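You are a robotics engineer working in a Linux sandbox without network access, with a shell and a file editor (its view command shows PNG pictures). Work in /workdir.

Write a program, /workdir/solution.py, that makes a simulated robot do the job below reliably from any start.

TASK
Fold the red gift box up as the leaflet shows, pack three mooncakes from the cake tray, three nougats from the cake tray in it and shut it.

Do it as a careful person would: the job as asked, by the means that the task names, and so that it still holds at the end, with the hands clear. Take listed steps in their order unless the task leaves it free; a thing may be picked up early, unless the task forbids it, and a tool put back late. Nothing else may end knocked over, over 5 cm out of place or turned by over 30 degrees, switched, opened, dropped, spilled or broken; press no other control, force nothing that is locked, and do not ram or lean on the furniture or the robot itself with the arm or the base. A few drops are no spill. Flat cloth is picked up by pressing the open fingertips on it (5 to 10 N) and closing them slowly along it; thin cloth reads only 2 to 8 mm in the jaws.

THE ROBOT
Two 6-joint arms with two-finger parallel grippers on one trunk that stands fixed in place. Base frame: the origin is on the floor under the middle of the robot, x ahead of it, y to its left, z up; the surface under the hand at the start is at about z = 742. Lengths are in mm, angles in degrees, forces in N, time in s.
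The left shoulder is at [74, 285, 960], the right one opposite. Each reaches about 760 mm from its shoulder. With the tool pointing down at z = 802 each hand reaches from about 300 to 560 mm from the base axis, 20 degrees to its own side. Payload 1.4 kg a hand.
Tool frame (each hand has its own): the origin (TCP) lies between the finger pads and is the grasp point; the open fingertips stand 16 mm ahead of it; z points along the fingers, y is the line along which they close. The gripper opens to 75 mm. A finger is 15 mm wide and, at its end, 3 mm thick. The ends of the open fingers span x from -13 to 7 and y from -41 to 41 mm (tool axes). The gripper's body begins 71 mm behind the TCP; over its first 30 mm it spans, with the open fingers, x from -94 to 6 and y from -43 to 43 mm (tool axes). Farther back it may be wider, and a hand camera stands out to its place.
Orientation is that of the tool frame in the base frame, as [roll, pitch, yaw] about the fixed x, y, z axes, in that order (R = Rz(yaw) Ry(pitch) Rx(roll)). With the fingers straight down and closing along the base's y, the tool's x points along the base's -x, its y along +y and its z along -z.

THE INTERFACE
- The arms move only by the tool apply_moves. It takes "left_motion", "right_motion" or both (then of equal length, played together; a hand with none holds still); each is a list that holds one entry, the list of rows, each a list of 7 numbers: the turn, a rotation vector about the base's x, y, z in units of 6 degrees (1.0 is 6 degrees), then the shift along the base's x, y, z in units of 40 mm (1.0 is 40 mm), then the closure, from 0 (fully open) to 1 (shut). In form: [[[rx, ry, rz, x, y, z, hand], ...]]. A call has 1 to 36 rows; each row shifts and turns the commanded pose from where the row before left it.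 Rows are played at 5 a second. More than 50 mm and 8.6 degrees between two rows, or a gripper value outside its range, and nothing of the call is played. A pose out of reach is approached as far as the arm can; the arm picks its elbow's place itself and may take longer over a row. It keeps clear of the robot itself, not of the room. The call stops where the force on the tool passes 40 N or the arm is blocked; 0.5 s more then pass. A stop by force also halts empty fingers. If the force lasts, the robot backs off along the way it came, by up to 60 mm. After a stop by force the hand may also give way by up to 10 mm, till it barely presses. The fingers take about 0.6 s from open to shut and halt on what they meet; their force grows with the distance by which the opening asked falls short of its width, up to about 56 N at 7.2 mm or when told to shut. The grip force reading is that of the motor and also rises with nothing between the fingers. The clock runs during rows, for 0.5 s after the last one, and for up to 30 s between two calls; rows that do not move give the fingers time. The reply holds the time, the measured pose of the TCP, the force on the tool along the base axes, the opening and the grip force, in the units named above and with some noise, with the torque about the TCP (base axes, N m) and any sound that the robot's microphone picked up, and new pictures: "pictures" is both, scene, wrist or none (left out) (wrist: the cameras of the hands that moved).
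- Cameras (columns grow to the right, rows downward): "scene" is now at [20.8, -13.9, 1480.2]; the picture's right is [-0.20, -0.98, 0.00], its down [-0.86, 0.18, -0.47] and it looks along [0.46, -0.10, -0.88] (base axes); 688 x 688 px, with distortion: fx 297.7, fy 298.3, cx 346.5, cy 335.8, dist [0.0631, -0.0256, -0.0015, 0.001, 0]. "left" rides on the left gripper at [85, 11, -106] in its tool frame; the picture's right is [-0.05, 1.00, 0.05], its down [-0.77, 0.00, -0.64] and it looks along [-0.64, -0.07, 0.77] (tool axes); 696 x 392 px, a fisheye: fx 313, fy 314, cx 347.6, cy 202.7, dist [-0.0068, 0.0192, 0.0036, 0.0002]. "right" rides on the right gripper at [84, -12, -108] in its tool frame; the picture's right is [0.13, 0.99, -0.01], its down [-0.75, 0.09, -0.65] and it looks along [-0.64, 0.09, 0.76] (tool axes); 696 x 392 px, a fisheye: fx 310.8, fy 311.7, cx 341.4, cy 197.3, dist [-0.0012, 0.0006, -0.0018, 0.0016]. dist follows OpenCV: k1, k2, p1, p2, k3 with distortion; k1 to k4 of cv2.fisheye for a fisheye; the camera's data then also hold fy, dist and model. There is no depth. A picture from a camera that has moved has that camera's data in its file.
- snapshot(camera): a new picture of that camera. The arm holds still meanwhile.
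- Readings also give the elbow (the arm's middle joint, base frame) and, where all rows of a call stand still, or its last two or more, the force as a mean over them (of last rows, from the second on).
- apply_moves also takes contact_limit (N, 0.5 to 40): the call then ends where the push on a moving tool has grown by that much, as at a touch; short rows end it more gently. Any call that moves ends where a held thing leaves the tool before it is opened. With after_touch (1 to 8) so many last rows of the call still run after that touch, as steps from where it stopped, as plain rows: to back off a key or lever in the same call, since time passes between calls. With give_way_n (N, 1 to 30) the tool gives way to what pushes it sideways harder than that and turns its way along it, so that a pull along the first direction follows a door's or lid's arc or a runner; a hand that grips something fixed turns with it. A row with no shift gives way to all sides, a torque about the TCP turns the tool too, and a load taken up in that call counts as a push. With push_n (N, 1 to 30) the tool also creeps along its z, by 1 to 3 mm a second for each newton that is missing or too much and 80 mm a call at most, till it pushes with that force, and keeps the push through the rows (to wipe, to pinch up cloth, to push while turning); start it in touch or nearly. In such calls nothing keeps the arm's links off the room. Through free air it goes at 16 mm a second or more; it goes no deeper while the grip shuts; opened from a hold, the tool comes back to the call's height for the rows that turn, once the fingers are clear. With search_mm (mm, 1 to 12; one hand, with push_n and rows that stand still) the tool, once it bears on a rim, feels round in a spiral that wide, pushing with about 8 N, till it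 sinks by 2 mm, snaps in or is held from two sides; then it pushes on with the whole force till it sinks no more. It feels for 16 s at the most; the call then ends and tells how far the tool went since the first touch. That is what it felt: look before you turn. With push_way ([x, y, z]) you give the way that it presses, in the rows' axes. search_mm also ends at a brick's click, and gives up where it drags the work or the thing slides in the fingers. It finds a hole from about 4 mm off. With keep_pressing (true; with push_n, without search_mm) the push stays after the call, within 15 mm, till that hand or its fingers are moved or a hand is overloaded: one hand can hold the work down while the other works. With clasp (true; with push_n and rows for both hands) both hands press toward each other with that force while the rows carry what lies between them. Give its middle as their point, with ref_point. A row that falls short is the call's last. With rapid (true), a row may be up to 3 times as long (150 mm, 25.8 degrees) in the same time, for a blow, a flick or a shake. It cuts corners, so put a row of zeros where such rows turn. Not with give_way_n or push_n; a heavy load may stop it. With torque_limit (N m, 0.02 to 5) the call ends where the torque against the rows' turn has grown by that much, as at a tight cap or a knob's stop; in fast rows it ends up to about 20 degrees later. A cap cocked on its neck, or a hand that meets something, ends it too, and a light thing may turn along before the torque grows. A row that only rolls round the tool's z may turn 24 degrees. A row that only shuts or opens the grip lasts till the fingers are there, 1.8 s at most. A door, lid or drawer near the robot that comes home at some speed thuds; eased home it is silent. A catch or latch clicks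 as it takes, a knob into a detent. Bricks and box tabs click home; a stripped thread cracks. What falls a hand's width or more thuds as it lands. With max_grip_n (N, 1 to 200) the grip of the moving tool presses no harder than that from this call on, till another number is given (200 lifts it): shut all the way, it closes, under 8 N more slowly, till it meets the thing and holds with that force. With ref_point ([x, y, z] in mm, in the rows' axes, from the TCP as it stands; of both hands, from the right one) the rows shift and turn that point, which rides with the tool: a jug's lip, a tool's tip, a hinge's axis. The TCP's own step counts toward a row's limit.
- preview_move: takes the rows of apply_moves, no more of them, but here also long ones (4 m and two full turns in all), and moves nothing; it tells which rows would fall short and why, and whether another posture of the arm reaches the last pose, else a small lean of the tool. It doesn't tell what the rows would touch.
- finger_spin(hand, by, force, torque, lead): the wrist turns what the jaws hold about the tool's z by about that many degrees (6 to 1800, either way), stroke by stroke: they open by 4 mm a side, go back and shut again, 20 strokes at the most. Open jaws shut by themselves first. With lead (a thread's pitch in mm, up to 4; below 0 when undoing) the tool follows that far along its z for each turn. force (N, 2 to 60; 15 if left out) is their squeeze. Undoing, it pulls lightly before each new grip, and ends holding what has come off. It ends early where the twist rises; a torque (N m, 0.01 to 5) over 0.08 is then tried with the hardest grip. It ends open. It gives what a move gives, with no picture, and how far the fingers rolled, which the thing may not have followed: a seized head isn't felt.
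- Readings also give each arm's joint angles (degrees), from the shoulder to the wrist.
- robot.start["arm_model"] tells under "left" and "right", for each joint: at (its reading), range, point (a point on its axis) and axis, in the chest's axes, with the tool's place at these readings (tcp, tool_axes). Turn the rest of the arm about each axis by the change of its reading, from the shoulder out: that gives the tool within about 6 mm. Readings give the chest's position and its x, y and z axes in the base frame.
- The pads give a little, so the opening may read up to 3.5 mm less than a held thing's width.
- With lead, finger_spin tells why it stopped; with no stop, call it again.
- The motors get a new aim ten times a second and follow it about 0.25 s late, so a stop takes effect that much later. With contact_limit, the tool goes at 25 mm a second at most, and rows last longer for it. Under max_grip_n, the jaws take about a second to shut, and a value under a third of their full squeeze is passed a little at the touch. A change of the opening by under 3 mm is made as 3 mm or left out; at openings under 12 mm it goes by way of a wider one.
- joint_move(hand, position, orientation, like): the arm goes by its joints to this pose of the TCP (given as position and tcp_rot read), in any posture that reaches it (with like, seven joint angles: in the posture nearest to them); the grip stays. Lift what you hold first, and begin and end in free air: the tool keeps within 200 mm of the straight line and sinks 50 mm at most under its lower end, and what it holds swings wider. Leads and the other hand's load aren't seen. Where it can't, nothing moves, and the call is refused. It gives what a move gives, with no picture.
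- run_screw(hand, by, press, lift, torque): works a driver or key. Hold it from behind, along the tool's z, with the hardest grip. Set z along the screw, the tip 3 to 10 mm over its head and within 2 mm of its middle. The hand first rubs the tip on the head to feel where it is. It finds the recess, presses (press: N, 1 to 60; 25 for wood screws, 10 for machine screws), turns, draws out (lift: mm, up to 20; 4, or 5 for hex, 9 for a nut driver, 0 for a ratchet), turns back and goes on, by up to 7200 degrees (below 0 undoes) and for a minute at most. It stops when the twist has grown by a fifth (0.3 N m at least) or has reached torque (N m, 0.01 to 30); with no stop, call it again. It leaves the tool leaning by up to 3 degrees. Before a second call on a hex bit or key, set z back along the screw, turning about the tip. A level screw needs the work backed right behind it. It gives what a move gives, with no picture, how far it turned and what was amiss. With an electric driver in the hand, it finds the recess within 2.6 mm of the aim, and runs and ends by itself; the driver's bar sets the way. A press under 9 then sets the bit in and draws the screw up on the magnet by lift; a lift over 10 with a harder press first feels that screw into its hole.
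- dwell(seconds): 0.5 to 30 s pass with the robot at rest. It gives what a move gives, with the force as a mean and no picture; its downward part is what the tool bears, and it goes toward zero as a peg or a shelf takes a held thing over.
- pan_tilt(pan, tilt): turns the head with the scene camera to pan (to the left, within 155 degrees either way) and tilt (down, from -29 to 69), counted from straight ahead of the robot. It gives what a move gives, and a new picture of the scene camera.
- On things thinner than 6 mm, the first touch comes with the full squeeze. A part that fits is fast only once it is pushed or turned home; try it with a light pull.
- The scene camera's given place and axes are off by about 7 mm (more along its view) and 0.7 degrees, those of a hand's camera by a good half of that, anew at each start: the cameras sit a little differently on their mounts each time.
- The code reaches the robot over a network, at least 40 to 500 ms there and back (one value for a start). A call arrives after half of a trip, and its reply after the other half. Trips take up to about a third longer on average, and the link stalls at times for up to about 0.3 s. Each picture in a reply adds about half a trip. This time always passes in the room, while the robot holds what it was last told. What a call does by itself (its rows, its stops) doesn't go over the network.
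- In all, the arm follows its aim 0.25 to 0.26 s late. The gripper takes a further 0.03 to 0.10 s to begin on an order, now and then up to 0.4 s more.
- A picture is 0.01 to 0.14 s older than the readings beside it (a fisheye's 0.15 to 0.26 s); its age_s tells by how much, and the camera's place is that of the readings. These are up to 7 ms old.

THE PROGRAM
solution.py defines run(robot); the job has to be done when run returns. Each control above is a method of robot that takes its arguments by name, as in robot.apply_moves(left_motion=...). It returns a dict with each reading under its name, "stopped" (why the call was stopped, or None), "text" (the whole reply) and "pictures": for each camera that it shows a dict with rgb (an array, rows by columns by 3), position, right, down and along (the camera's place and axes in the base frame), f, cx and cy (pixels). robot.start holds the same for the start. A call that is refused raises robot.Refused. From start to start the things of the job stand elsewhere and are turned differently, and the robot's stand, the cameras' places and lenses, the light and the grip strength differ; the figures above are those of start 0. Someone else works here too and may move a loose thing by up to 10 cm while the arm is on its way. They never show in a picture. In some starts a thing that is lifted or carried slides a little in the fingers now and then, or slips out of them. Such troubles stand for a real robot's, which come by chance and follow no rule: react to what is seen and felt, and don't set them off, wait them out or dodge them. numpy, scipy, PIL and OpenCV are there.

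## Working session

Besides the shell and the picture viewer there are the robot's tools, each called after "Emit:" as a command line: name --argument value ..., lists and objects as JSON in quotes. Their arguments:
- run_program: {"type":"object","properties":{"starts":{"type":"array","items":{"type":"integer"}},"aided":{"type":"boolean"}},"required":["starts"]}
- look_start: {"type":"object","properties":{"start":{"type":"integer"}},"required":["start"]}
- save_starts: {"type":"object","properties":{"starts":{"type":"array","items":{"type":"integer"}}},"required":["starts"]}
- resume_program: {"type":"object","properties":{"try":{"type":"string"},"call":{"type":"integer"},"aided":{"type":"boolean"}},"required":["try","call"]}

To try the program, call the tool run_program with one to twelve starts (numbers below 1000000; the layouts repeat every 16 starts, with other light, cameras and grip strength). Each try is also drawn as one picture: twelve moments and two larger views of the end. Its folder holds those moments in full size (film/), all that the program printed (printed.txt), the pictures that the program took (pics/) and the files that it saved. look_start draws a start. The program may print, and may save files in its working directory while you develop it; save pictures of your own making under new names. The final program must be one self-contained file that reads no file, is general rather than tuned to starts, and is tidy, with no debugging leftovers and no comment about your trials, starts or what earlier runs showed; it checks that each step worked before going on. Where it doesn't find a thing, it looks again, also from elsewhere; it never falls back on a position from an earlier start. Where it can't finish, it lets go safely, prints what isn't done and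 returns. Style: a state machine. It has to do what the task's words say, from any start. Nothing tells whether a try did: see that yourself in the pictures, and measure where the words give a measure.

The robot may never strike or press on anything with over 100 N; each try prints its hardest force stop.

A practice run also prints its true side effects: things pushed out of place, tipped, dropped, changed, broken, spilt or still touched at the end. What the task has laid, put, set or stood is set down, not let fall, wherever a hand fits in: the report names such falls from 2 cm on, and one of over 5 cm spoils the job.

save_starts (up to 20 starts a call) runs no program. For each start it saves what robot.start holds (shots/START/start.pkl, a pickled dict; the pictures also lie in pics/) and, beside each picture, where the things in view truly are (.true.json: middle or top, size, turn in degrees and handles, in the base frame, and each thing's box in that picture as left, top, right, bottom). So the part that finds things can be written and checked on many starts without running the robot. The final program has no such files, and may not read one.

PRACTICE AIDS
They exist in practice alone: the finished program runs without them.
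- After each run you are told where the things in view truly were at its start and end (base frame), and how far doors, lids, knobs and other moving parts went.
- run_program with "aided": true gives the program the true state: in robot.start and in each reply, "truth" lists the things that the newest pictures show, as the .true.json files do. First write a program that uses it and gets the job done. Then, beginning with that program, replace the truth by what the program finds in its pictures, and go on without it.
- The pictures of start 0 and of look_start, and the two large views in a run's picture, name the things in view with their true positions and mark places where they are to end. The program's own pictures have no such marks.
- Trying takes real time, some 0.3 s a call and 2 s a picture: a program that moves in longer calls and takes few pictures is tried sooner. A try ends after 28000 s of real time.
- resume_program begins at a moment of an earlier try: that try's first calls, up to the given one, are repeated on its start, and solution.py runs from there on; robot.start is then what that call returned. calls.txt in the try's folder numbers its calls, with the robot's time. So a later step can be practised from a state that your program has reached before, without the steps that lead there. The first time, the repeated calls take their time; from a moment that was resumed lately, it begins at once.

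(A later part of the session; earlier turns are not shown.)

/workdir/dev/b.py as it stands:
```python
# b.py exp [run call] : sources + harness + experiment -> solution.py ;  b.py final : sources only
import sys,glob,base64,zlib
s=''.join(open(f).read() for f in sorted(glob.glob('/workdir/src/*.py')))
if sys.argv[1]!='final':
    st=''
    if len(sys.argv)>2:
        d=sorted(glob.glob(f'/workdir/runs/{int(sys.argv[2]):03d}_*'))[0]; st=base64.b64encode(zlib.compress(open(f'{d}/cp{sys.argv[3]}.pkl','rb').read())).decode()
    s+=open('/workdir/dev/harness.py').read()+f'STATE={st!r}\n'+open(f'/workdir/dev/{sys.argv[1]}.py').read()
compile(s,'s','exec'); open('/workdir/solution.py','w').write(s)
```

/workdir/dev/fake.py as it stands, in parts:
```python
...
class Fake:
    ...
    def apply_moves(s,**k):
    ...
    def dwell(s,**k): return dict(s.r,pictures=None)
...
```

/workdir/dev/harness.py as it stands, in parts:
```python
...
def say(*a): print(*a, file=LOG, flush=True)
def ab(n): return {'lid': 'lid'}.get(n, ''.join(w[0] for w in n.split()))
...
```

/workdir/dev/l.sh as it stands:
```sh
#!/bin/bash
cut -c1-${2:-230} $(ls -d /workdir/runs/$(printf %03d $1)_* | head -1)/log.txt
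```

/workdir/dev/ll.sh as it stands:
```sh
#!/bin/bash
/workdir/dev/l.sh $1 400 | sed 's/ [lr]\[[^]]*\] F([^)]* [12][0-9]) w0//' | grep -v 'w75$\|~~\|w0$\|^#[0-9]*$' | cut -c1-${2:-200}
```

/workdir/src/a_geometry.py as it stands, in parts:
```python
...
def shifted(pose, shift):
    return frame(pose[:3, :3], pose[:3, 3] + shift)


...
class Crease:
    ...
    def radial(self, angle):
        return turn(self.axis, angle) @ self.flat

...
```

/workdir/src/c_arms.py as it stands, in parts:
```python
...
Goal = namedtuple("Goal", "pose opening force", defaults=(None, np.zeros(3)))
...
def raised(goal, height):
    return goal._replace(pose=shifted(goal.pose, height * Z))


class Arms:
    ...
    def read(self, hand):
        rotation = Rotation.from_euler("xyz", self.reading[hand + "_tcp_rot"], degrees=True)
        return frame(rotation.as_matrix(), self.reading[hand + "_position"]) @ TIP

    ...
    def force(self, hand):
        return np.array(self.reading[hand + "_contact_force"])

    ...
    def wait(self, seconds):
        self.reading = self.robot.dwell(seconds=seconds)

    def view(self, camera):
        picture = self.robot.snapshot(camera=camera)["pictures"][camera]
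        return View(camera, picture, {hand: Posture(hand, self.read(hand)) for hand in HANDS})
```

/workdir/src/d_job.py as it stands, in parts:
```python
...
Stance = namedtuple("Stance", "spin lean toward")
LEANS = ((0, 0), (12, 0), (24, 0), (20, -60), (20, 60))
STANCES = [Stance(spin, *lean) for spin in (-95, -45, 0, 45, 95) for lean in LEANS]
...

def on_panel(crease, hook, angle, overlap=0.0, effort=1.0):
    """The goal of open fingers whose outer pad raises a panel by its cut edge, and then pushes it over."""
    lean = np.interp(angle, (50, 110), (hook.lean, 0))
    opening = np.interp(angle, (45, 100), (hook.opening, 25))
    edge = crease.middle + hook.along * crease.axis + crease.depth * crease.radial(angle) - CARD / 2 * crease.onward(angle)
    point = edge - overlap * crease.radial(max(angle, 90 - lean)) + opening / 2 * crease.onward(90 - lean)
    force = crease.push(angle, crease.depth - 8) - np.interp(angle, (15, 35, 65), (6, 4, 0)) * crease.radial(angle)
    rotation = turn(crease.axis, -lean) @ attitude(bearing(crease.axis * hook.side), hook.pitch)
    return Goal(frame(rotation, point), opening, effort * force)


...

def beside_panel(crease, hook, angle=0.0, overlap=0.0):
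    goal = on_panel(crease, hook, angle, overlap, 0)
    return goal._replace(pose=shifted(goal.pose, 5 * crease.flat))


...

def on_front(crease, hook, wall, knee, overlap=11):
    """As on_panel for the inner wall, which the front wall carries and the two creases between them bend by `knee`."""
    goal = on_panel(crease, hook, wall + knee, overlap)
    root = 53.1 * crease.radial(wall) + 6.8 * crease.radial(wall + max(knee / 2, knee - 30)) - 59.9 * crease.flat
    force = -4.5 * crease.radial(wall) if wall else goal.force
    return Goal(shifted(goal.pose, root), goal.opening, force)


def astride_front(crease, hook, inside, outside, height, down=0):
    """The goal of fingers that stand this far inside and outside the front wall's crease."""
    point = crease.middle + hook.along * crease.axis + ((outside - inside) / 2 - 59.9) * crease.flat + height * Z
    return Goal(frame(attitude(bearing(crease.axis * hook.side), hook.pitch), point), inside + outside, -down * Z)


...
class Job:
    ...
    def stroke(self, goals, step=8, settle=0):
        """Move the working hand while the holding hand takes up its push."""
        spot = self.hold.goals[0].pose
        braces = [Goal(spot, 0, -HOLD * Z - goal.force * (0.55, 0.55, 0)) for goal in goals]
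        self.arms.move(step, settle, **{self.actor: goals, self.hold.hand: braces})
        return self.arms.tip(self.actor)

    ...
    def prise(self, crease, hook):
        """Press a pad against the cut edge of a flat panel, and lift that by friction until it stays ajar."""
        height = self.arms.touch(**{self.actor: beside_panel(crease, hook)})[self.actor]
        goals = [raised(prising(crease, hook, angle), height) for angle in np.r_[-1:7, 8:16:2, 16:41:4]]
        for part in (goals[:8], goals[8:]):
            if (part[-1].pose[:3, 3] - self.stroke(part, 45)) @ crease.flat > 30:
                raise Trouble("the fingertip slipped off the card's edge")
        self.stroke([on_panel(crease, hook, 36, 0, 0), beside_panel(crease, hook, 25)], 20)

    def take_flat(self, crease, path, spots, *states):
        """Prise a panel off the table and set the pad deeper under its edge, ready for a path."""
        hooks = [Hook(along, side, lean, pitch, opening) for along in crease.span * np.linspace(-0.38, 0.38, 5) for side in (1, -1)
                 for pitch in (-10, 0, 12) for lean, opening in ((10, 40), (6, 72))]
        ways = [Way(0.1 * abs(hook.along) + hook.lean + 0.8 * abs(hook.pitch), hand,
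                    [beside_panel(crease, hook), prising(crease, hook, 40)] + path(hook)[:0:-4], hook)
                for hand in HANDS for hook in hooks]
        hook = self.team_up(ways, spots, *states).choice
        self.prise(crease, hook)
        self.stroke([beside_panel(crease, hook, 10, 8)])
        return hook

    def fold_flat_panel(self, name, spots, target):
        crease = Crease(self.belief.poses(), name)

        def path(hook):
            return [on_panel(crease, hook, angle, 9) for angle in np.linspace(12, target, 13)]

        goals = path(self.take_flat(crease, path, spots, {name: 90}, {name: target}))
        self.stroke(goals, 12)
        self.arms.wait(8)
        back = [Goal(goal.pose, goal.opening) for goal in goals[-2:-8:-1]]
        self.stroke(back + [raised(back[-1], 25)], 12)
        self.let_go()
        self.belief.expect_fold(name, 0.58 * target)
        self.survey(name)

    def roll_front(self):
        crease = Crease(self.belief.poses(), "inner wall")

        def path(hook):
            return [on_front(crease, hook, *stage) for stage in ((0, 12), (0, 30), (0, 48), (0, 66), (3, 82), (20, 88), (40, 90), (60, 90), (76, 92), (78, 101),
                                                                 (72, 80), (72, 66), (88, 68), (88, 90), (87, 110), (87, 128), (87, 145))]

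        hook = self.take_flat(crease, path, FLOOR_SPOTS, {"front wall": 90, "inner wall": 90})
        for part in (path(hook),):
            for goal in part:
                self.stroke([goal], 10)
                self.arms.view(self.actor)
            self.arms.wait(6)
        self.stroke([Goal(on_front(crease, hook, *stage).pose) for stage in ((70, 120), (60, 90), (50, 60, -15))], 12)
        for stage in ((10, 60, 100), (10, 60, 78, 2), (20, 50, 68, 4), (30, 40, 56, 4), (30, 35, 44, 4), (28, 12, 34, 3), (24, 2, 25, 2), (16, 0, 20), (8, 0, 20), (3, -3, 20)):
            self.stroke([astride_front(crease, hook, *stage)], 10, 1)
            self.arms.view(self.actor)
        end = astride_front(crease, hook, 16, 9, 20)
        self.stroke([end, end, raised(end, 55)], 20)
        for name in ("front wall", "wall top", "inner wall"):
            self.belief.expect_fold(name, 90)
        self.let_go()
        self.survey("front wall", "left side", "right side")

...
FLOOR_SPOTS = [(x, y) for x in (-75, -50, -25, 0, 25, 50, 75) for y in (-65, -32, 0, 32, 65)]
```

```bash
cd /workdir && dev/ll.sh 56 | tail -n +14
```

```text
#191 r[2.5 -124.5 51.7] F(2 -3 2) w38 iw=34 wt=45
#193 r[2.2 -109.3 61.8] F(-4 -9 1) w26 wt=57 fw=21
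#195 r[2.3 -85.6 71.9] F(-4 -7 2) w25 iw=31 wt=58 fw=42
#197 r[1.9 -66.4 71.6] F(-5 -8 3) w25 wt=60 fw=57
#199 r[2.0 -46.8 66.1] F(-1 -3 8) w25 wt=61 fw=74 rfe=103 lfe=105
#201 r[2.3 -35.2 60.1] F(-5 -5 9) w25 wt=60 fw=85 rfe=122 lfe=124
#202 lfe=125
#203 r[2.7 -49.2 73.0] F(6 6 2) w25 iw=27 wt=57 fw=74 rfe=87 lfe=86
#204 rfe=86
#205 r[3.1 -59.0 80.7] F(6 6 1) w25 iw=24 wt=50 fw=69 lfe=84
#207 r[1.8 -45.4 73.5] F(-2 -5 3) w25 wt=53 fw=78 lfe=88
#209 r[2.6 -31.5 62.2] F(-3 -4 9) w25 iw=33 wt=50 fw=90 rfe=104 lfe=107
#210 rfe=105
#211 r[3.8 -30.8 55.1] F(-3 -2 19) w25 iw=46 wt=44 fw=92 rfe=107 lfe=110
#213 r[2.5 -34.2 47.9] F(-2 -1 28) w25 iw=52 wt=42
#215 r[2.0 -36.2 42.4] F(-4 -2 35) w25 iw=58 wt=39 rfe=106 lfe=109
#217 iw=81 wt=67 fw=88 lfe=89 rfe=89
#218 r[-0.2 -88.5 107.7] F(3 3 -0) w25 iw=43 wt=36 fw=52 lfe=81 rfe=86
#219 r[-0.5 -112.8 98.8] F(5 5 0) w70
#221 r[-1.7 -114.4 76.3] F(-2 -0 0) w70
#223 r[-1.2 -106.8 65.4] F(-2 -3 -0) w70
#225 r[-2.3 -96.8 54.0] F(-2 -2 -0) w70
#227 r[-1.8 -94.2 41.9] F(-2 -2 0) w67
#229 r[-2.6 -92.5 33.1] F(-2 -5 2) w40 fw=60 lfe=82
#231 r[-3.4 -104.5 29.7] F(-2 -6 10) w28 wt=42 iw=37 fw=52 lfe=81
#233 r[-4.3 -110.8 27.2] F(-1 -6 15) w17 fw=51 iw=26
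#235 r[-4.2 -105.7 32.0] F(-0 -3 22) w11 wt=33 fw=62 iw=14 lfe=82
#237 r[-4.4 -99.7 34.4] F(-1 -4 27) w7 wt=24 iw=7 fw=71 lfe=84
#239 r[0.9 -86.9 73.4] F(-1 -1 -2) w25 iw=25 wt=30 fw=63 lfe=81
#240 l[-2.2 67.1 14.7] F(1 0 -2) w0 rgb=(396, 116, 744, -7, 0) iw=26 wt=32 fw=60
#241 l[-169.9 307.8 166.7] F(2 -0 0) w75 r[-80.4 -315.9 169.2] F(2 1 1) w75 rgb=(396, 117, 744, -7, 0) wt=31
   scan front wall 56.0
   scan left side 80.0
   scan right side 80.0
   fit s1.00 l0.91 r0.80 [393.7 106.6 743.1  -7.8] fw=50(60) wt=91(31) iw=91(26) ls=76 lfe=83 lbe=83 rs=80 rfe=84 rbe=96
== end @244 t=462
```

```bash
cd /workdir && python - <<'E'
s=open('src/d_job.py').read()
s=s.replace("lean = np.interp(angle, (50, 110), (hook.lean, 0))","lean = np.interp(angle, (50, 110, 215, 260), (hook.lean, 0, 0, -15))")
s=s.replace("def on_front(crease, hook, wall, knee, overlap=11):","def on_front(crease, hook, wall, knee, inward, down, overlap=11):")
s=s.replace("""    force = -4.5 * crease.radial(wall) if wall else goal.force
    return Goal(shifted(goal.pose, root), goal.opening, force)""","""    return Goal(shifted(goal.pose, root), goal.opening, -inward * crease.flat - down * Z)""")
a=s.index('            return [on_front(crease, hook, *stage) for stage in ((0, 12)'); b=s.index('        end = astride_front')
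s=s[:a]+'''            return [on_front(crease, hook, *stage) for stage in ROLL]

        hook = self.take_flat(crease, path, FLOOR_SPOTS, {"front wall": 90, "inner wall": 90})
        for goal in path(hook):
            self.stroke([goal], 10)
        self.arms.view(self.actor)
        self.arms.wait(6)
        self.stroke([Goal(on_front(crease, hook, 90, 150, 0, 0, 5).pose)], 12)
        self.arms.view(self.actor)
        self.stroke([raised(Goal(on_front(crease, hook, 90, 130, 0, 0).pose), 70)], 12)
        for stage in ((25, 25, 100), (25, 25, 20), (16, 9, 20), (3, -3, 20)):
            self.stroke([astride_front(crease, hook, *stage)], 10, 1)
            self.arms.view(self.actor)
'''+s[b:]
s+='''
ROLL = ((0, 12, 5, -1), (0, 30, 6, -1), (0, 48, 6, 0), (0, 66, 6, 0), (3, 82, 4.5, 0), (20, 86, 4.2, 1.5), (40, 86, 3.5, 3), (60, 82, 2.3, 4), (77, 76, 1, 4.5),
        (79, 92, -1, 6), (80, 108, -2, 9), (82, 124, -3, 9), (86, 140, -4, 6), (90, 155, -5, 4, 14), (90, 170, -6, 2, 14), (90, 180, -7, 1, 14), (90, 180, -11, 1, 14))
'''
open('src/d_job.py','w').write(s)
E
python dev/b.py e3 52 171 && python dev/fake.py
```

```text
cpu 3.191727638244629
   plan right [38, -1, 6, 12, 72] 36 hold (-25, 65) (45, 20, -60) 10
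   scan front wall 90.0
   scan left side 71.331799791564
   scan right side 73.5336850989076
== end @217 t=0
```

Emit:
resume_program --try "052_start0" --call 171 --aided true

```text
start 0: the program ran to its end; ended at 451 s after 46 calls; force stops 0; side effects: none; picture: runs/057_start0/film.png
truly, at the start (base frame, mm): red gift box middle [425.0, 126.0, 744.0], turned -20.0 degrees; mooncake middle [471.0, -344.0, 756.0], turned 10.0 degrees; red gift box inside top [425.0, 128.0, 745.0], turned -20.0 degrees; mooncake middle [358.0, -272.0, 756.0], turned 133.0 degrees; mooncake middle [450.0, -170.0, 756.0], turned 145.0 degrees; nougat middle [388.0, -363.0, 756.0], turned 123.0 degrees; nougat middle [361.0, -186.0, 756.0], turned -17.0 degrees; nougat middle [459.0, -262.0, 756.0], turned 31.0 degrees; red gift box left front ear middle [265.0, 66.0, 744.0], turned to -0.0 degrees (shut 90.0, open 0.0); cake tray middle [414.0, -260.0, 749.0], turned -167.0 degrees; red gift box wall top middle [375.0, -8.0, 744.0], turned to -0.0 degrees (shut 90.0, open 0.0); red gift box inner wall middle [364.0, -35.0, 744.0], turned to -0.0 degrees (shut 90.0, open 0.0); red gift box front wall middle [385.0, 20.0, 744.0], turned to -0.0 degrees (shut 90.0, open 0.0); red gift box left side middle [305.0, 171.0, 744.0], turned to 0.0 degrees (shut 90.0, open 0.0); red gift box right front ear middle [505.0, -24.0, 744.0], turned to 0.0 degrees (shut 90.0, open 0.0); red gift box left back ear middle [344.0, 276.0, 744.0], turned to 0.0 degrees (shut 90.0, open 0.0)
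truly, at the end (base frame, mm): red gift box middle [395.0, 113.0, 744.0], turned -7.0 degrees; mooncake middle [471.0, -344.0, 756.0], turned 10.0 degrees; red gift box inside top [395.0, 114.0, 745.0], turned -7.0 degrees; mooncake middle [358.0, -272.0, 756.0], turned 133.0 degrees; mooncake middle [450.0, -170.0, 756.0], turned 145.0 degrees; nougat middle [388.0, -363.0, 756.0], turned 123.0 degrees; nougat middle [361.0, -186.0, 756.0], turned -17.0 degrees; nougat middle [459.0, -262.0, 756.0], turned 31.0 degrees; red gift box left lid wing middle [307.0, 350.0, 744.0], turned to 0.0 degrees (shut 90.0, open 0.0); cake tray middle [414.0, -260.0, 749.0], turned -167.0 degrees; red gift box inner wall middle [374.0, -58.0, 747.0], turned to 4.7 degrees (shut 90.0, open 0.0); red gift box lid flap middle [436.0, 435.0, 744.0], turned to 0.0 degrees (shut 90.0, open 0.0); red gift box wall top middle [377.0, -29.0, 744.0], turned to 1.2 degrees (shut 90.0, open 0.0); red gift box lid middle [423.0, 332.0, 744.0], turned to -0.0 degrees (shut 90.0, open 0.0); red gift box left front ear middle [305.0, 36.0, 777.0], turned to 80.8 degrees (shut 90.0, open 0.0); red gift box left back ear middle [327.0, 208.0, 777.0], turned to 85.3 degrees (shut 90.0, open 0.0)
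truly, parts that move: red gift box left front ear turns from 90 (shut) to 0 (open) degrees: -0 at the start, -0 to 80.8 on the way, 80.8 at the end; red gift box wall top turns from 90 (shut) to 0 (open) degrees: -0 at the start, -1.1 to 16.6 on the way, 1.2 at the end; red gift box inner wall turns from 90 (shut) to 0 (open) degrees: -0 at the start, -0 to 22.5 on the way, 4.7 at the end; red gift box front wall turns from 90 (shut) to 0 (open) degrees: -0 at the start, -0 to 1.6 on the way, -0 at the end; red gift box left side turns from 90 (shut) to 0 (open) degrees: 0 at the start, 0 to 75.9 on the way, 75.9 at the end; red gift box right front ear turns from 90 (shut) to 0 (open) degrees: 0 at the start, 0 to 86.2 on the way, 86.2 at the end; red gift box left back ear turns from 90 (shut) to 0 (open) degrees: 0 at the start, 0 to 85.4 on the way, 85.3 at the end; red gift box left lid wing turns from 90 (shut) to 0 (open) degrees: 0 at the start, 0 to 0 on the way, 0 at the end
```

```bash
cd /workdir && dev/ll.sh 57
```

```text
   plan right [38, -1, 6, 12, 72] 36 hold (-25, 65) (45, 20, -60) 10
#172 l[-24.2 64.0 14.0] F(-1 0 1) w0 r[-37.9 -166.7 16.9] F(-3 -2 -0) w72 rbe=96 ls=72
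#176 r[-37.4 -165.4 5.3] F(-0 -0 1) w72
#177 r[-37.4 -166.2 4.3] F(-1 -1 7) w72
#178 r[-36.0 -156.2 9.6] F(-4 -12 -2) w73 rgb=(394, 112, 744, -7, 0) fw=2
#179 r[-35.7 -143.3 41.2] F(-2 -13 4) w73 rgb=(395, 112, 744, -7, 0) iw=22 wt=17 fw=0
#180 r[-38.9 -161.3 24.2] F(2 2 -1) w72 iw=7 wt=3
#181 r[-38.0 -163.7 6.6] F(-2 1 7) w72 iw=1 wt=-1
#182 r[-39.4 -159.0 6.6] F(-4 -10 10) w72
#183 r[-25.8 -114.7 27.6] F(4 3 -3) w72 wt=1 iw=5
#184 r[-26.6 -107.9 39.6] F(-1 -2 -1) w69
#185 r[-27.0 -100.1 48.5] F(-3 -4 -0) w54
#186 r[-29.6 -99.4 52.3] F(-4 -4 1) w38
#187 r[-31.1 -90.3 65.1] F(-2 -5 0) w25
#188 r[-31.9 -73.0 74.5] F(-2 -4 0) w25 rfe=86
#189 r[-35.0 -57.1 75.1] F(-4 -7 1) w25
#190 r[-36.0 -46.6 71.8] F(-4 -7 0) w25
#191 r[-40.9 -54.3 58.9] F(1 2 0) w25
#192 r[-43.2 -62.9 42.7] F(-4 -6 1) w25
#193 r[-45.1 -71.2 30.0] F(2 1 1) w25
#194 r[-43.5 -76.2 20.5] F(-3 -6 1) w25
#195 r[-44.3 -87.3 17.9] F(1 1 1) w25 lfe=80
#196 r[-44.6 -102.0 18.1] F(-5 -7 0) w25
#197 r[-48.2 -116.0 18.6] F(3 3 -0) w25 lfe=70
#198 r[-51.5 -141.2 29.9] F(1 3 -0) w25 lfe=57 ls=71
#200 rgb=(395, 113, 744, -7, 0)
#201 r[-37.2 -45.5 9.6] F(-0 -2 -0) w25 lfe=81 ls=76
#203 r[-36.8 -39.3 96.1] F(-1 -1 -1) w25 rs=73
#204 r[-37.6 -88.4 97.7] F(2 4 0) w50
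#206 r[-36.0 -88.8 21.7] F(-2 -0 1) w50
#208 r[-36.7 -85.0 20.4] F(-1 -2 3) w25
#212 r[-37.7 -85.3 73.5] F(-1 -2 -1) w25
   scan front wall 0.0
   scan left side 80.0
   scan right side 76.0
   fit s0.87 l0.90 r0.99 [393.6 103.2 743.   -8. ] wt=88(1) iw=88(5) ls=76 lfe=83 lbe=83 rs=74 rfe=84 rbe=96
== end @217 t=450
```

```bash
cd /workdir && python - <<'E'
s=open('src/d_job.py').read()
s=s.replace("""def beside_panel(crease, hook, angle=0.0, overlap=0.0):
    goal = on_panel(crease, hook, angle, overlap, 0)
    return goal._replace(pose=shifted(goal.pose, 5 * crease.flat))""","""def beside_panel(crease, hook, room=5.0, angle=0.0, overlap=0.0):
    goal = on_panel(crease, hook, angle, overlap, 0)
    return goal._replace(pose=shifted(goal.pose, room * crease.flat))""")
s=s.replace("beside_panel(crease, hook, 25)]","beside_panel(crease, hook, 14, 25)]").replace("beside_panel(crease, hook, 10, 8)","beside_panel(crease, hook, 10, 10, 8)")
s=s.replace("def take_flat(self, crease, path, spots, *states):","def take_flat(self, crease, places, path, spots, *states):").replace("for along in crease.span * np.linspace(-0.38, 0.38, 5) for side","for along in places for side")
s=s.replace("self.take_flat(crease, path, spots,","self.take_flat(crease, crease.span * np.linspace(-0.38, 0.38, 5), path, spots,").replace("self.take_flat(crease, path, FLOOR_SPOTS,","self.take_flat(crease, (-22, 0, 22), path, FLOOR_SPOTS,")
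open('src/d_job.py','w').write(s)
E
python dev/b.py e3 52 171 && python dev/fake.py
```

```text
cpu 2.4673709869384766
   plan right [22, -1, 6, 12, 72] 36 hold (-25, 65) (45, 20, -60) 10
   scan front wall 90.0
   scan left side 71.331799791564
   scan right side 73.5336850989076
== end @217 t=0
```

Emit:
resume_program --try "052_start0" --call 171 --aided true

```text
start 0: the program ran to its end; ended at 418 s after 23 calls; force stops 1, the hardest at 43 N; side effects: gift is still touched; gift inner is still touched; picture: runs/058_start0/film.png
truly, at the start (base frame, mm): red gift box middle [425.0, 126.0, 744.0], turned -20.0 degrees; mooncake middle [471.0, -344.0, 756.0], turned 10.0 degrees; red gift box inside top [425.0, 128.0, 745.0], turned -20.0 degrees; mooncake middle [358.0, -272.0, 756.0], turned 133.0 degrees; mooncake middle [450.0, -170.0, 756.0], turned 145.0 degrees; nougat middle [388.0, -363.0, 756.0], turned 123.0 degrees; nougat middle [361.0, -186.0, 756.0], turned -17.0 degrees; nougat middle [459.0, -262.0, 756.0], turned 31.0 degrees; red gift box left front ear middle [265.0, 66.0, 744.0], turned to -0.0 degrees (shut 90.0, open 0.0); cake tray middle [414.0, -260.0, 749.0], turned -167.0 degrees; red gift box wall top middle [375.0, -8.0, 744.0], turned to -0.0 degrees (shut 90.0, open 0.0); red gift box inner wall middle [364.0, -35.0, 744.0], turned to -0.0 degrees (shut 90.0, open 0.0); red gift box front wall middle [385.0, 20.0, 744.0], turned to -0.0 degrees (shut 90.0, open 0.0); red gift box left side middle [305.0, 171.0, 744.0], turned to 0.0 degrees (shut 90.0, open 0.0); red gift box right front ear middle [505.0, -24.0, 744.0], turned to 0.0 degrees (shut 90.0, open 0.0); red gift box left back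 ear middle [344.0, 276.0, 744.0], turned to 0.0 degrees (shut 90.0, open 0.0)
truly, at the end (base frame, mm): red gift box middle [395.0, 113.0, 744.0], turned -7.0 degrees; mooncake middle [471.0, -344.0, 756.0], turned 10.0 degrees; red gift box inside top [395.0, 114.0, 745.0], turned -7.0 degrees; mooncake middle [358.0, -272.0, 756.0], turned 133.0 degrees; mooncake middle [450.0, -170.0, 756.0], turned 145.0 degrees; nougat middle [388.0, -363.0, 756.0], turned 123.0 degrees; nougat middle [361.0, -186.0, 756.0], turned -17.0 degrees; nougat middle [459.0, -262.0, 756.0], turned 31.0 degrees; red gift box inner wall middle [389.0, 59.0, 805.0], turned to 57.7 degrees (shut 90.0, open 0.0); red gift box wall top middle [386.0, 32.0, 800.0], turned to 23.9 degrees (shut 90.0, open 0.0); red gift box back wall middle [409.0, 225.0, 744.0], turned to 0.0 degrees (shut 90.0, open 0.0); red gift box left back ear middle [327.0, 207.0, 776.0], turned to 85.4 degrees (shut 90.0, open 0.0); red gift box front wall middle [385.0, 28.0, 770.0], turned to 94.0 degrees (shut 90.0, open 0.0); red gift box left front ear middle [307.0, 50.0, 776.0], turned to 110.6 degrees (shut 90.0, open 0.0); red gift box right back ear middle [483.0, 182.0, 776.0], turned to 96.5 degrees (shut 90.0, open 0.0); red gift box left side middle [289.0, 125.0, 770.0], turned to 77.1 degrees (shut 90.0, open 0.0)
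truly, parts that move: red gift box left front ear turns from 90 (shut) to 0 (open) degrees: -0 at the start, -0 to 110.6 on the way, 110.6 at the end; red gift box wall top turns from 90 (shut) to 0 (open) degrees: -0 at the start, -0 to 27.8 on the way, 23.9 at the end; red gift box inner wall turns from 90 (shut) to 0 (open) degrees: -0 at the start, -0 to 57.7 on the way, 57.7 at the end; red gift box front wall turns from 90 (shut) to 0 (open) degrees: -0 at the start, -0 to 94.3 on the way, 94 at the end; red gift box left side turns from 90 (shut) to 0 (open) degrees: 0 at the start, 0 to 77.1 on the way, 77.1 at the end; red gift box right front ear turns from 90 (shut) to 0 (open) degrees: 0 at the start, 0 to 86.2 on the way, 86.2 at the end; red gift box left back ear turns from 90 (shut) to 0 (open) degrees: 0 at the start, 0 to 85.4 on the way, 85.4 at the end; red gift box left lid wing turns from 90 (shut) to 0 (open) degrees: 0 at the start, 0 to 0 on the way, 0 at the end
```

```bash
cd /workdir && dev/ll.sh 58
```

```text
   plan right [22, -1, 6, 12, 72] 36 hold (-25, 65) (45, 20, -60) 10
#172 l[-24.0 64.0 14.1] F(-1 0 1) w0 r[-21.6 -165.8 17.3] F(-1 -0 0) w72 rbe=96 ls=72
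#176 r[-22.0 -165.6 5.0] F(-4 -4 2) w72
#177 r[-22.0 -166.1 3.7] F(-1 -1 8) w72
#178 r[-20.9 -156.4 8.2] F(-2 -11 -2) w73 rgb=(394, 112, 744, -7, 0) fw=1
#179 r[-19.3 -144.0 40.2] F(-2 -15 4) w73 rgb=(395, 112, 744, -7, 0) iw=20 wt=18 fw=0
#180 r[-22.6 -171.3 22.4] F(1 2 -0) w72 iw=6 wt=4
#181 r[-21.5 -170.5 4.5] F(-1 0 6) w72
#182 r[-20.5 -156.6 5.0] F(-3 -10 4) w73
#183 r[-19.7 -152.5 17.5] F(-2 -10 -1) w73 iw=12 wt=10
#184 r[-20.0 -148.0 29.8] F(-0 -10 -0) w71 iw=18 wt=16 fw=2
#185 r[-19.7 -139.3 41.1] F(-5 -11 4) w55 iw=36 wt=25 fw=0
#186 r[-17.3 -122.2 47.8] F(-2 -7 1) w38 iw=45 wt=27 fw=16 rfe=86
#187 r[-17.4 -111.9 62.3] F(-4 -9 2) w26 rgb=(395, 113, 744, -7, 0) iw=43 wt=28 fw=34
#188 r[-17.5 -90.7 73.8] F(-2 -5 3) w26 iw=41 wt=26 fw=54
#189 r[-17.5 -67.2 76.3] F(-2 -6 2) w26 iw=40 fw=73 lfe=83
#190 r[-17.9 -53.6 74.1] F(-2 -6 3) w26 wt=25 fw=84 lfe=91
#191 r[-18.5 -50.0 68.0] F(-0 -3 14) w25 iw=47 fw=86 lfe=96 ls=73
#192 r[-17.7 -46.0 59.1] F(1 1 26) w26 iw=52 wt=24 fw=94 lfe=109 ls=76
#193 r[-19.0 -48.1 51.8] F(-2 1 34) w26 iw=56 lfe=110
#194 l[-25.3 65.8 4.1] F(-2 -1 4) w0 r[-15.8 -42.3 60.5] F(1 2 16) w26 !stops so far: 1, the hardest at 43 N !stopped in row 2 (right hand): the force on the tool passed its limit at 43 N (the reading
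<run_path>.Trouble: stopped in row 2 (right hand): the force on the tool passed its limit at 43 N (the readings are from after the stop); the commanded pose is now the measured one
run:1033 main:1042 roll_front:941 stroke:890 move:614
== end @194 t=418
```

```bash
cd /workdir && ls runs/017_start0 runs/015_start0; for r in 015 017; do echo == $r; cut -c1-220 runs/${r}_start0/printed.txt | tail -25; done
```

```text
runs/015_start0:
calls.txt
film
film.png
log.txt
out.pkl
pics
printed.txt
solution.py

runs/017_start0:
calls.txt
film
film.png
log.txt
out.pkl
pics
printed.txt
solution.py
== 015
== 017
```

```bash
cd /workdir && for r in 015 017; do echo == $r; cut -c1-200 runs/${r}_start0/log.txt | tail -16; done; dev/ll.sh 49 | grep -B1 -A2 's=12[0-9]\|s=13[0-9]' | head -30
```

```text
== 015
#1 in |l 280.0 189.3 755.2 e -14.2 3.7 -4.8 r 1.4 3.0 -0.5 F -4 3 1 w 0.0/43 T ls=5 box ([426.0, 125.0, 744.0], -20.0, 0)
#2 in |l 281.6 189.1 756.4 e -23.8 7.6 -7.6 r 2.3 5.1 -0.9 F -7 4 2 w 0.0/43 T ls=6 box ([427.0, 125.0, 744.0], -20.0, 0)
#3 in |l 284.3 188.7 764.6 e -24.9 8.6 -8.4 r 2.7 5.4 -1.0 F -5 3 -2 w 0.0/43 T ls=14 box ([428.0, 125.0, 744.0], -20.0, 0)
#4 in |l 289.9 188.7 773.4 e -23.0 10.0 -9.6 r 3.0 5.2 -0.8 F -6 2 -2 w 0.0/43 T ls=24 box ([431.0, 125.0, 744.0], -21.0, 0)
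#5 in |l 295.1 187.3 782.9 e -19.7 9.2 -8.1 r 3.0 4.0 -0.7 F -1 3 -5 w 0.0/43 T ls=36 fw=0 rfe=0 bw=-0 box ([432.0, 125.0, 744.0], -21.0, 0)
#6 arc |l 295.1 187.9 783.4 e -15.5 8.3 -7.0 r 2.8 3.4 -0.6 F 0 0 -4 w 0.0/43 T ls=35 fw=0 rfe=0 bw=-0 lid=0
#7 rel |l 292.2 186.3 768.8 e -1.0 0.4 0.4 r 0.5 0.0 0.0 F -0 0 3 w 0.0/43 T ls=14 fw=0 rfe=0
== 017
#11  |l 326.4 181.0 791.4 e -9.1 1.8 -4.0 r 1.0 2.0 -0.4 F 1 -0 -2 w 0.0/43 T ls=72 fw=0 rfe=0
#12 rel |l 297.8 193.0 770.2 e -1.9 -1.1 -0.9 r 0.2 0.2 0.1 F 3 0 -3 w 0.0/43 T ls=47 fw=0 rfe=0
#13 dwell T ls=47 fw=0 rfe=0
#14 arc120 |l 345.2 172.5 787.1 e -18.5 4.3 -5.0 r 1.2 3.5 -1.1 F -6 3 3 w 0.0/43 T ls=100 fw=0 rfe=0
#15  |l 329.5 180.8 792.2 e -7.0 1.6 -3.2 r 0.6 1.5 -0.3 F 2 -0 -1 w 0.0/43 T ls=75 fw=0 rfe=0 box ([437.0, 126.0, 744.0], -23.0, 0)
#16 rel |l 299.4 196.6 771.6 e -1.6 0.3 0.5 r 0.1 0.3 0.1 F 2 -2 -2 w 0.0/43 T ls=52 fw=0 rfe=0
#17 arc140 |l 362.0 167.2 778.0 e -13.3 2.4 -4.3 r 0.8 2.8 -0.9 F -6 3 5 w 0.0/43 T ls=135 rfe=0 lbe=-1 lfe=-1
#18  |l 333.6 181.9 793.6 e -3.9 1.1 -1.8 r 0.4 0.7 0.0 F 2 -1 -2 w 0.0/44 T ls=79 rfe=0 lbe=-1 lfe=-1
#19 rel |l 297.1 195.3 771.6 e -3.9 -1.0 0.5 r 0.2 0.2 0.2 F 3 -2 -2 w 0.0/43 T ls=71 rfe=0 lbe=-1 lfe=-1
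#20 arc160 STOP stopped in row 16 (left hand): the force on the tool passed its limit at 44 N (the readings are from after the stop); the commanded pose is now the me |l 369.8 162.2 775.2 e -12.5 0.4 
#21  |l 335.9 181.0 792.6 e -1.6 0.2 -2.8 r 0.4 0.9 0.3 F 1 -1 0 w 0.0/0 T ls=78 fw=0 lbe=-8 rfe=0 lfe=-8 rbe=0 box ([450.0, 120.0, 744.0], -22.0, 0)
#22 rel |l 309.4 190.8 767.5 e -3.3 2.7 -3.6 r 0.9 0.8 0.5 F 1 -1 -0 w 0.0/0 T ls=78 fw=0 lbe=-8 rfe=0 lfe=-8 rbe=0
#23 dwell T ls=78 lbe=-8 rfe=0 lfe=-8 rbe=0
#24 dwell T ls=78 lbe=-8 rfe=0 lfe=-8
#25 snap T ls=78 lbe=-8 rfe=0 lfe=-8
#26 snap T ls=78 lbe=-8 rfe=0 lfe=-8
#46 l[-93.8 31.6 32.6] F(1 -3 -5) w72 ls=45
#47 l[-52.6 31.1 32.6] F(-4 -1 4) w24 ls=134
#50 l[-101.0 32.2 33.4] F(2 1 -2) w65 ls=79
#51 r[64.9 -17.0 6.2] F(1 1 -2) w0 rgb=(425, 107, 744, -7, 0)
--
#74 l[91.6 -0.1 28.0] F(6 -2 -3) w72 rs=47
#75 l[53.4 -0.3 30.4] F(6 -1 1) w24 rs=134
#78 l[101.8 -1.2 32.7] F(-4 2 2) w66 rs=79
#79 r[-57.3 -13.7 9.8] F(3 6 -2) w0 rgb=(350, 154, 744, -8, 0)
```

```bash
cd /workdir && grep '^#20' runs/017_start0/log.txt; ls tmp/*.png | head -30
```

```text
#20 arc160 STOP stopped in row 16 (left hand): the force on the tool passed its limit at 44 N (the readings are from after the stop); the commanded pose is now the me |l 369.8 162.2 775.2 e -12.5 0.4 6.1 r -0.5 2.0 -1.2 F -15 14 38 w 0.0/0 T ls=143 lbe=-21 rfe=0 lfe=-21 rbe=0 box ([443.0, 123.0, 744.0], -23.0, 0)
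tmp/a.png
tmp/b.png
tmp/m0.png
tmp/m1.png
```

```bash
cd /workdir && cat > dev/e4.py <<'E'
def main(j):
    def show(r):
        T={t['name'].replace('red gift box ',''):t.get('now') for t in r.get('truth') or []}
        say('  t%.1f z%.1f'%(r['time_s'],r['right_position'][2]), np.array(r['right_contact_force']), ' '.join('%s=%.1f'%(ab(n),T[n]) for n in ('front wall','wall top','inner wall','left front ear','right front ear','left side','right side') if n in T), [l for l in r['text'].split('\n') if 'sound' in l or 'click' in l])
    for k in range(3):
        for i in range(5): show(SPY.r.dwell(seconds=2))
        show(SPY.r.apply_moves(right_motion=[[[0,0,0,0,0,-.1,2/3]]*2],pictures='both'))
E
python dev/b.py e4 56 244
```

```text
(no output)
```

Emit:
resume_program --try "056_start0" --call 211 --aided true

```text
start 0: the program ran to its end; ended at 470 s after 18 calls; force stops 0; side effects: gift is still touched; gift inner is still touched; picture: runs/059_start0/film.png
truly, at the start (base frame, mm): red gift box middle [425.0, 126.0, 744.0], turned -20.0 degrees; mooncake middle [471.0, -344.0, 756.0], turned 10.0 degrees; red gift box inside top [425.0, 128.0, 745.0], turned -20.0 degrees; mooncake middle [358.0, -272.0, 756.0], turned 133.0 degrees; mooncake middle [450.0, -170.0, 756.0], turned 145.0 degrees; nougat middle [388.0, -363.0, 756.0], turned 123.0 degrees; nougat middle [361.0, -186.0, 756.0], turned -17.0 degrees; nougat middle [459.0, -262.0, 756.0], turned 31.0 degrees; red gift box left front ear middle [265.0, 66.0, 744.0], turned to -0.0 degrees (shut 90.0, open 0.0); cake tray middle [414.0, -260.0, 749.0], turned -167.0 degrees; red gift box wall top middle [375.0, -8.0, 744.0], turned to -0.0 degrees (shut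 90.0, open 0.0); red gift box inner wall middle [364.0, -35.0, 744.0], turned to -0.0 degrees (shut 90.0, open 0.0); red gift box front wall middle [385.0, 20.0, 744.0], turned to -0.0 degrees (shut 90.0, open 0.0); red gift box left side middle [305.0, 171.0, 744.0], turned to 0.0 degrees (shut 90.0, open 0.0); red gift box right front ear middle [505.0, -24.0, 744.0], turned to 0.0 degrees (shut 90.0, open 0.0); red gift box left back ear middle [344.0, 276.0, 744.0], turned to 0.0 degrees (shut 90.0, open 0.0)
truly, at the end (base frame, mm): red gift box middle [396.0, 113.0, 744.0], turned -7.0 degrees; mooncake middle [471.0, -344.0, 756.0], turned 10.0 degrees; red gift box inside top [396.0, 115.0, 745.0], turned -7.0 degrees; mooncake middle [450.0, -170.0, 756.0], turned 145.0 degrees; nougat middle [388.0, -363.0, 756.0], turned 123.0 degrees; nougat middle [361.0, -186.0, 756.0], turned -17.0 degrees; nougat middle [459.0, -262.0, 756.0], turned 31.0 degrees; red gift box inner wall middle [388.0, 48.0, 780.0], turned to 70.8 degrees (shut 90.0, open 0.0); red gift box back wall middle [409.0, 226.0, 744.0], turned to 0.0 degrees (shut 90.0, open 0.0); red gift box wall top middle [385.0, 28.0, 798.0], turned to 69.5 degrees (shut 90.0, open 0.0); red gift box front wall middle [385.0, 26.0, 770.0], turned to 87.6 degrees (shut 90.0, open 0.0); red gift box right back ear middle [478.0, 184.0, 772.0], turned to 96.5 degrees (shut 90.0, open 0.0); red gift box left back ear middle [333.0, 207.0, 772.0], turned to 85.3 degrees (shut 90.0, open 0.0); red gift box right front ear middle [459.0, 21.0, 772.0], turned to 89.4 degrees (shut 90.0, open 0.0); red gift box left front ear middle [313.0, 39.0, 772.0], turned to 89.4 degrees (shut 90.0, open 0.0); red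 gift box right side middle [498.0, 101.0, 770.0], turned to 87.1 degrees (shut 90.0, open 0.0)
truly, parts that move: red gift box left front ear turns from 90 (shut) to 0 (open) degrees: -0 at the start, -0 to 124.6 on the way, 89.4 at the end; red gift box wall top turns from 90 (shut) to 0 (open) degrees: -0 at the start, -0 to 69.5 on the way, 69.5 at the end; red gift box inner wall turns from 90 (shut) to 0 (open) degrees: -0 at the start, -0 to 70.9 on the way, 70.8 at the end; red gift box front wall turns from 90 (shut) to 0 (open) degrees: -0 at the start, -0 to 92.5 on the way, 87.6 at the end; red gift box left side turns from 90 (shut) to 0 (open) degrees: 0 at the start, 0 to 0 on the way, 0 at the end; red gift box right front ear turns from 90 (shut) to 0 (open) degrees: 0 at the start, 0 to 122 on the way, 89.4 at the end; red gift box left back ear turns from 90 (shut) to 0 (open) degrees: 0 at the start, 0 to 85.4 on the way, 85.3 at the end; red gift box left lid wing turns from 90 (shut) to 0 (open) degrees: 0 at the start, 0 to 0 on the way, 0 at the end
```

```bash
cd /workdir && dev/ll.sh 59
```

```text
  t428.9 z816.9 [-0.8  0.  16.6] fw=92.2 wt=46.9 iw=46.0 lfe=110.2 rfe=107.6 []
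  t431.6 z815.8 [-0.2 -0.4 14.4] fw=91.8 wt=49.5 iw=46.0 lfe=110.2 rfe=107.5 []
  t434.3 z814.8 [-0.2 -0.8 14. ] fw=91.5 wt=51.6 iw=46.0 lfe=110.0 rfe=107.3 []
  t437.0 z814.1 [-0.1 -0.2 11.1] fw=91.2 wt=53.3 iw=46.0 lfe=109.7 rfe=107.0 []
  t439.6 z813.3 [ 3.3  4.2 12.3] fw=91.1 wt=54.8 iw=46.3 lfe=109.5 rfe=106.7 []
  t440.8 z809.8 [ 1.2  1.6 19.5] fw=91.1 wt=50.7 iw=53.9 lfe=108.7 rfe=105.9 rs=86.7 []
  t443.6 z801.5 [ 0.3 -0.2  7.1] fw=90.5 wt=62.3 iw=60.5 lfe=90.1 rfe=94.0 rs=86.1 []
  t446.3 z801.3 [0.3 0.4 5.7] fw=90.5 wt=62.8 iw=60.5 lfe=90.1 rfe=94.0 rs=86.2 []
  t449.0 z801.2 [ 0.5 -1.   6. ] fw=90.5 wt=63.0 iw=60.5 lfe=90.1 rfe=94.0 rs=86.3 []
  t451.6 z801.1 [0.8 0.  5.9] fw=90.5 wt=63.1 iw=60.5 lfe=90.0 rfe=94.0 rs=86.3 []
  t454.3 z801.1 [-0.8 -0.2  5.6] fw=90.5 wt=63.1 iw=60.5 lfe=90.0 rfe=94.0 rs=86.3 []
  t455.4 z791.8 [0.3 0.8 4.1] fw=89.7 wt=67.5 iw=66.6 lfe=89.6 rfe=92.4 rs=87.0 []
  t458.3 z791.8 [-1.1 -1.   4.3] fw=89.7 wt=67.5 iw=66.4 lfe=89.6 rfe=92.4 rs=87.0 []
  t460.9 z791.8 [-0.4 -0.2  4.3] fw=89.7 wt=67.5 iw=66.4 lfe=89.6 rfe=92.4 rs=87.0 []
  t463.6 z791.8 [-0.8  0.2  4.1] fw=89.7 wt=67.5 iw=66.4 lfe=89.6 rfe=92.4 rs=87.0 []
  t466.2 z791.8 [-1.   1.   4.9] fw=89.7 wt=67.5 iw=66.4 lfe=89.6 rfe=92.4 rs=87.0 []
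  t468.9 z791.8 [0.4 0.  5.4] fw=89.6 wt=67.5 iw=66.4 lfe=89.6 rfe=92.3 rs=87.0 []
  t470.2 z783.3 [-0.1  0.7  3.4] fw=87.6 wt=69.5 iw=70.9 lfe=89.4 rfe=89.4 rs=87.1 []
== end @244 t=426
```

```bash
cd /workdir && python - <<'E'
s=open('src/d_job.py').read()
s=s.replace("def on_panel(crease, hook, angle, overlap=0.0, effort=1.0):","def on_panel(crease, hook, angle, overlap=0.0, effort=1.0, overhang=0):")
s=s.replace("lean = np.interp(angle, (50, 110, 215, 260), (hook.lean, 0, 0, -15))","lean = np.interp(angle, (40, 70), (hook.lean, -overhang))")
s=s.replace("goal = on_panel(crease, hook, wall + knee, overlap)","goal = on_panel(crease, hook, wall + knee, overlap, overhang=12)")
s=s.replace("""            self.stroke([goal], 10)
        self.arms.view(self.actor)
""","""            self.stroke([goal], 10)
            for _ in range(15):
                if self.arms.force(self.actor)[2] > 20:
                    self.arms.wait(2)
        self.arms.view(self.actor)
""")
s=s[:s.index('ROLL = (')]+'''ROLL = ((0, 12, 5, -1), (2, 30, 6, -1), (5, 48, 6, 1), (9, 65, 6, 2), (14, 80, 5, 2), (24, 88, 4.2, 2), (42, 88, 3.5, 3), (60, 84, 2.3, 4), (77, 77, 1, 4.5),
        (79, 88, 0, 6), (79, 96, -1, 7), (79, 102, -2, 8), (79, 108, -2, 8), (80, 113, -2, 8), (80, 119, -2, 8), (82, 124, -3, 8), (84, 130, -3, 7), (86, 140, -4, 6),
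        (90, 155, -5, 4, 14), (90, 170, -6, 2, 14), (90, 180, -7, 1, 14), (90, 180, -11, 1, 14))
'''
open('src/d_job.py','w').write(s)
E
python dev/b.py e3 52 171 && python dev/fake.py
```

```text
cpu 2.4207026958465576
Trouble: the hands have no room to work together
run:1037 main:1046 roll_front:939 take_flat:913 team_up:877 pair_up:744
== end @171 t=0
```

Emit:
resume_program --try "052_start0" --call 171 --aided true

```text
start 0: the program ran to its end; ended at 381 s after 0 calls; force stops 0; side effects: none; picture: runs/060_start0/film.png
truly, at the start (base frame, mm): red gift box middle [425.0, 126.0, 744.0], turned -20.0 degrees; mooncake middle [471.0, -344.0, 756.0], turned 10.0 degrees; red gift box inside top [425.0, 128.0, 745.0], turned -20.0 degrees; mooncake middle [358.0, -272.0, 756.0], turned 133.0 degrees; mooncake middle [450.0, -170.0, 756.0], turned 145.0 degrees; nougat middle [388.0, -363.0, 756.0], turned 123.0 degrees; nougat middle [361.0, -186.0, 756.0], turned -17.0 degrees; nougat middle [459.0, -262.0, 756.0], turned 31.0 degrees; red gift box left front ear middle [265.0, 66.0, 744.0], turned to -0.0 degrees (shut 90.0, open 0.0); cake tray middle [414.0, -260.0, 749.0], turned -167.0 degrees; red gift box wall top middle [375.0, -8.0, 744.0], turned to -0.0 degrees (shut 90.0, open 0.0); red gift box inner wall middle [364.0, -35.0, 744.0], turned to -0.0 degrees (shut 90.0, open 0.0); red gift box front wall middle [385.0, 20.0, 744.0], turned to -0.0 degrees (shut 90.0, open 0.0); red gift box left side middle [305.0, 171.0, 744.0], turned to 0.0 degrees (shut 90.0, open 0.0); red gift box right front ear middle [505.0, -24.0, 744.0], turned to 0.0 degrees (shut 90.0, open 0.0); red gift box left back ear middle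 [344.0, 276.0, 744.0], turned to 0.0 degrees (shut 90.0, open 0.0)
truly, at the end (base frame, mm): red gift box middle [394.0, 111.0, 744.0], turned -7.0 degrees; mooncake middle [471.0, -344.0, 756.0], turned 10.0 degrees; red gift box inside top [395.0, 113.0, 745.0], turned -7.0 degrees; mooncake middle [358.0, -272.0, 756.0], turned 133.0 degrees; mooncake middle [450.0, -170.0, 756.0], turned 145.0 degrees; nougat middle [388.0, -363.0, 756.0], turned 123.0 degrees; nougat middle [361.0, -186.0, 756.0], turned -17.0 degrees; nougat middle [459.0, -262.0, 756.0], turned 31.0 degrees; red gift box left lid wing middle [306.0, 349.0, 744.0], turned to 0.0 degrees (shut 90.0, open 0.0); cake tray middle [414.0, -260.0, 749.0], turned -167.0 degrees; red gift box inner wall middle [373.0, -60.0, 744.0], turned to -0.0 degrees (shut 90.0, open 0.0); red gift box lid flap middle [435.0, 434.0, 744.0], turned to 0.0 degrees (shut 90.0, open 0.0); red gift box wall top middle [377.0, -31.0, 744.0], turned to 0.0 degrees (shut 90.0, open 0.0); red gift box lid middle [422.0, 331.0, 744.0], turned to -0.0 degrees (shut 90.0, open 0.0); red gift box left front ear middle [302.0, 34.0, 778.0], turned to 80.7 degrees (shut 90.0, open 0.0); red gift box left back ear middle [324.0, 206.0, 778.0], turned to 85.4 degrees (shut 90.0, open 0.0)
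truly, parts that move: red gift box left front ear turns from 90 (shut) to 0 (open) degrees: -0 at the start, -0 to 80.7 on the way, 80.7 at the end; red gift box wall top turns from 90 (shut) to 0 (open) degrees: -0 at the start, -0 to -0 on the way, 0 at the end; red gift box inner wall turns from 90 (shut) to 0 (open) degrees: -0 at the start, -0 to -0 on the way, -0 at the end; red gift box front wall turns from 90 (shut) to 0 (open) degrees: -0 at the start, -0 to -0 on the way, -0 at the end; red gift box left side turns from 90 (shut) to 0 (open) degrees: 0 at the start, 0 to 0 on the way, 0 at the end; red gift box right front ear turns from 90 (shut) to 0 (open) degrees: 0 at the start, 0 to 0 on the way, 0 at the end; red gift box left back ear turns from 90 (shut) to 0 (open) degrees: 0 at the start, 0 to 85.4 on the way, 85.4 at the end; red gift box left lid wing turns from 90 (shut) to 0 (open) degrees: 0 at the start, 0 to 0 on the way, 0 at the end
```

```bash
cd /workdir && dev/ll.sh 60
```

```text
<run_path>.Trouble: the hands have no room to work together
run:1037 main:1046 roll_front:939 take_flat:913 team_up:877 pair_up:744
== end @171 t=381
```

```bash
cd /workdir && python - <<'E'
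s=open('src/d_job.py').read()
s=s.replace("overlap, overhang=12)","overlap, overhang=np.interp(wall + knee, (105, 140, 215, 260), (12, 0, 0, 13)))")
s=s.replace("(20, -60), (20, 60))","(20, -60), (20, 60), (30, -80), (30, 80))")
open('src/d_job.py','w').write(s)
E
python dev/b.py e3 52 171 && python dev/fake.py
```

```text
cpu 4.075378179550171
   plan right [0, -1, 6, 12, 72] 32 hold (0, 65) (45, 30, -80) 10
   scan front wall 90.0
   scan left side 71.331799791564
   scan right side 73.5336850989076
== end @222 t=0
```

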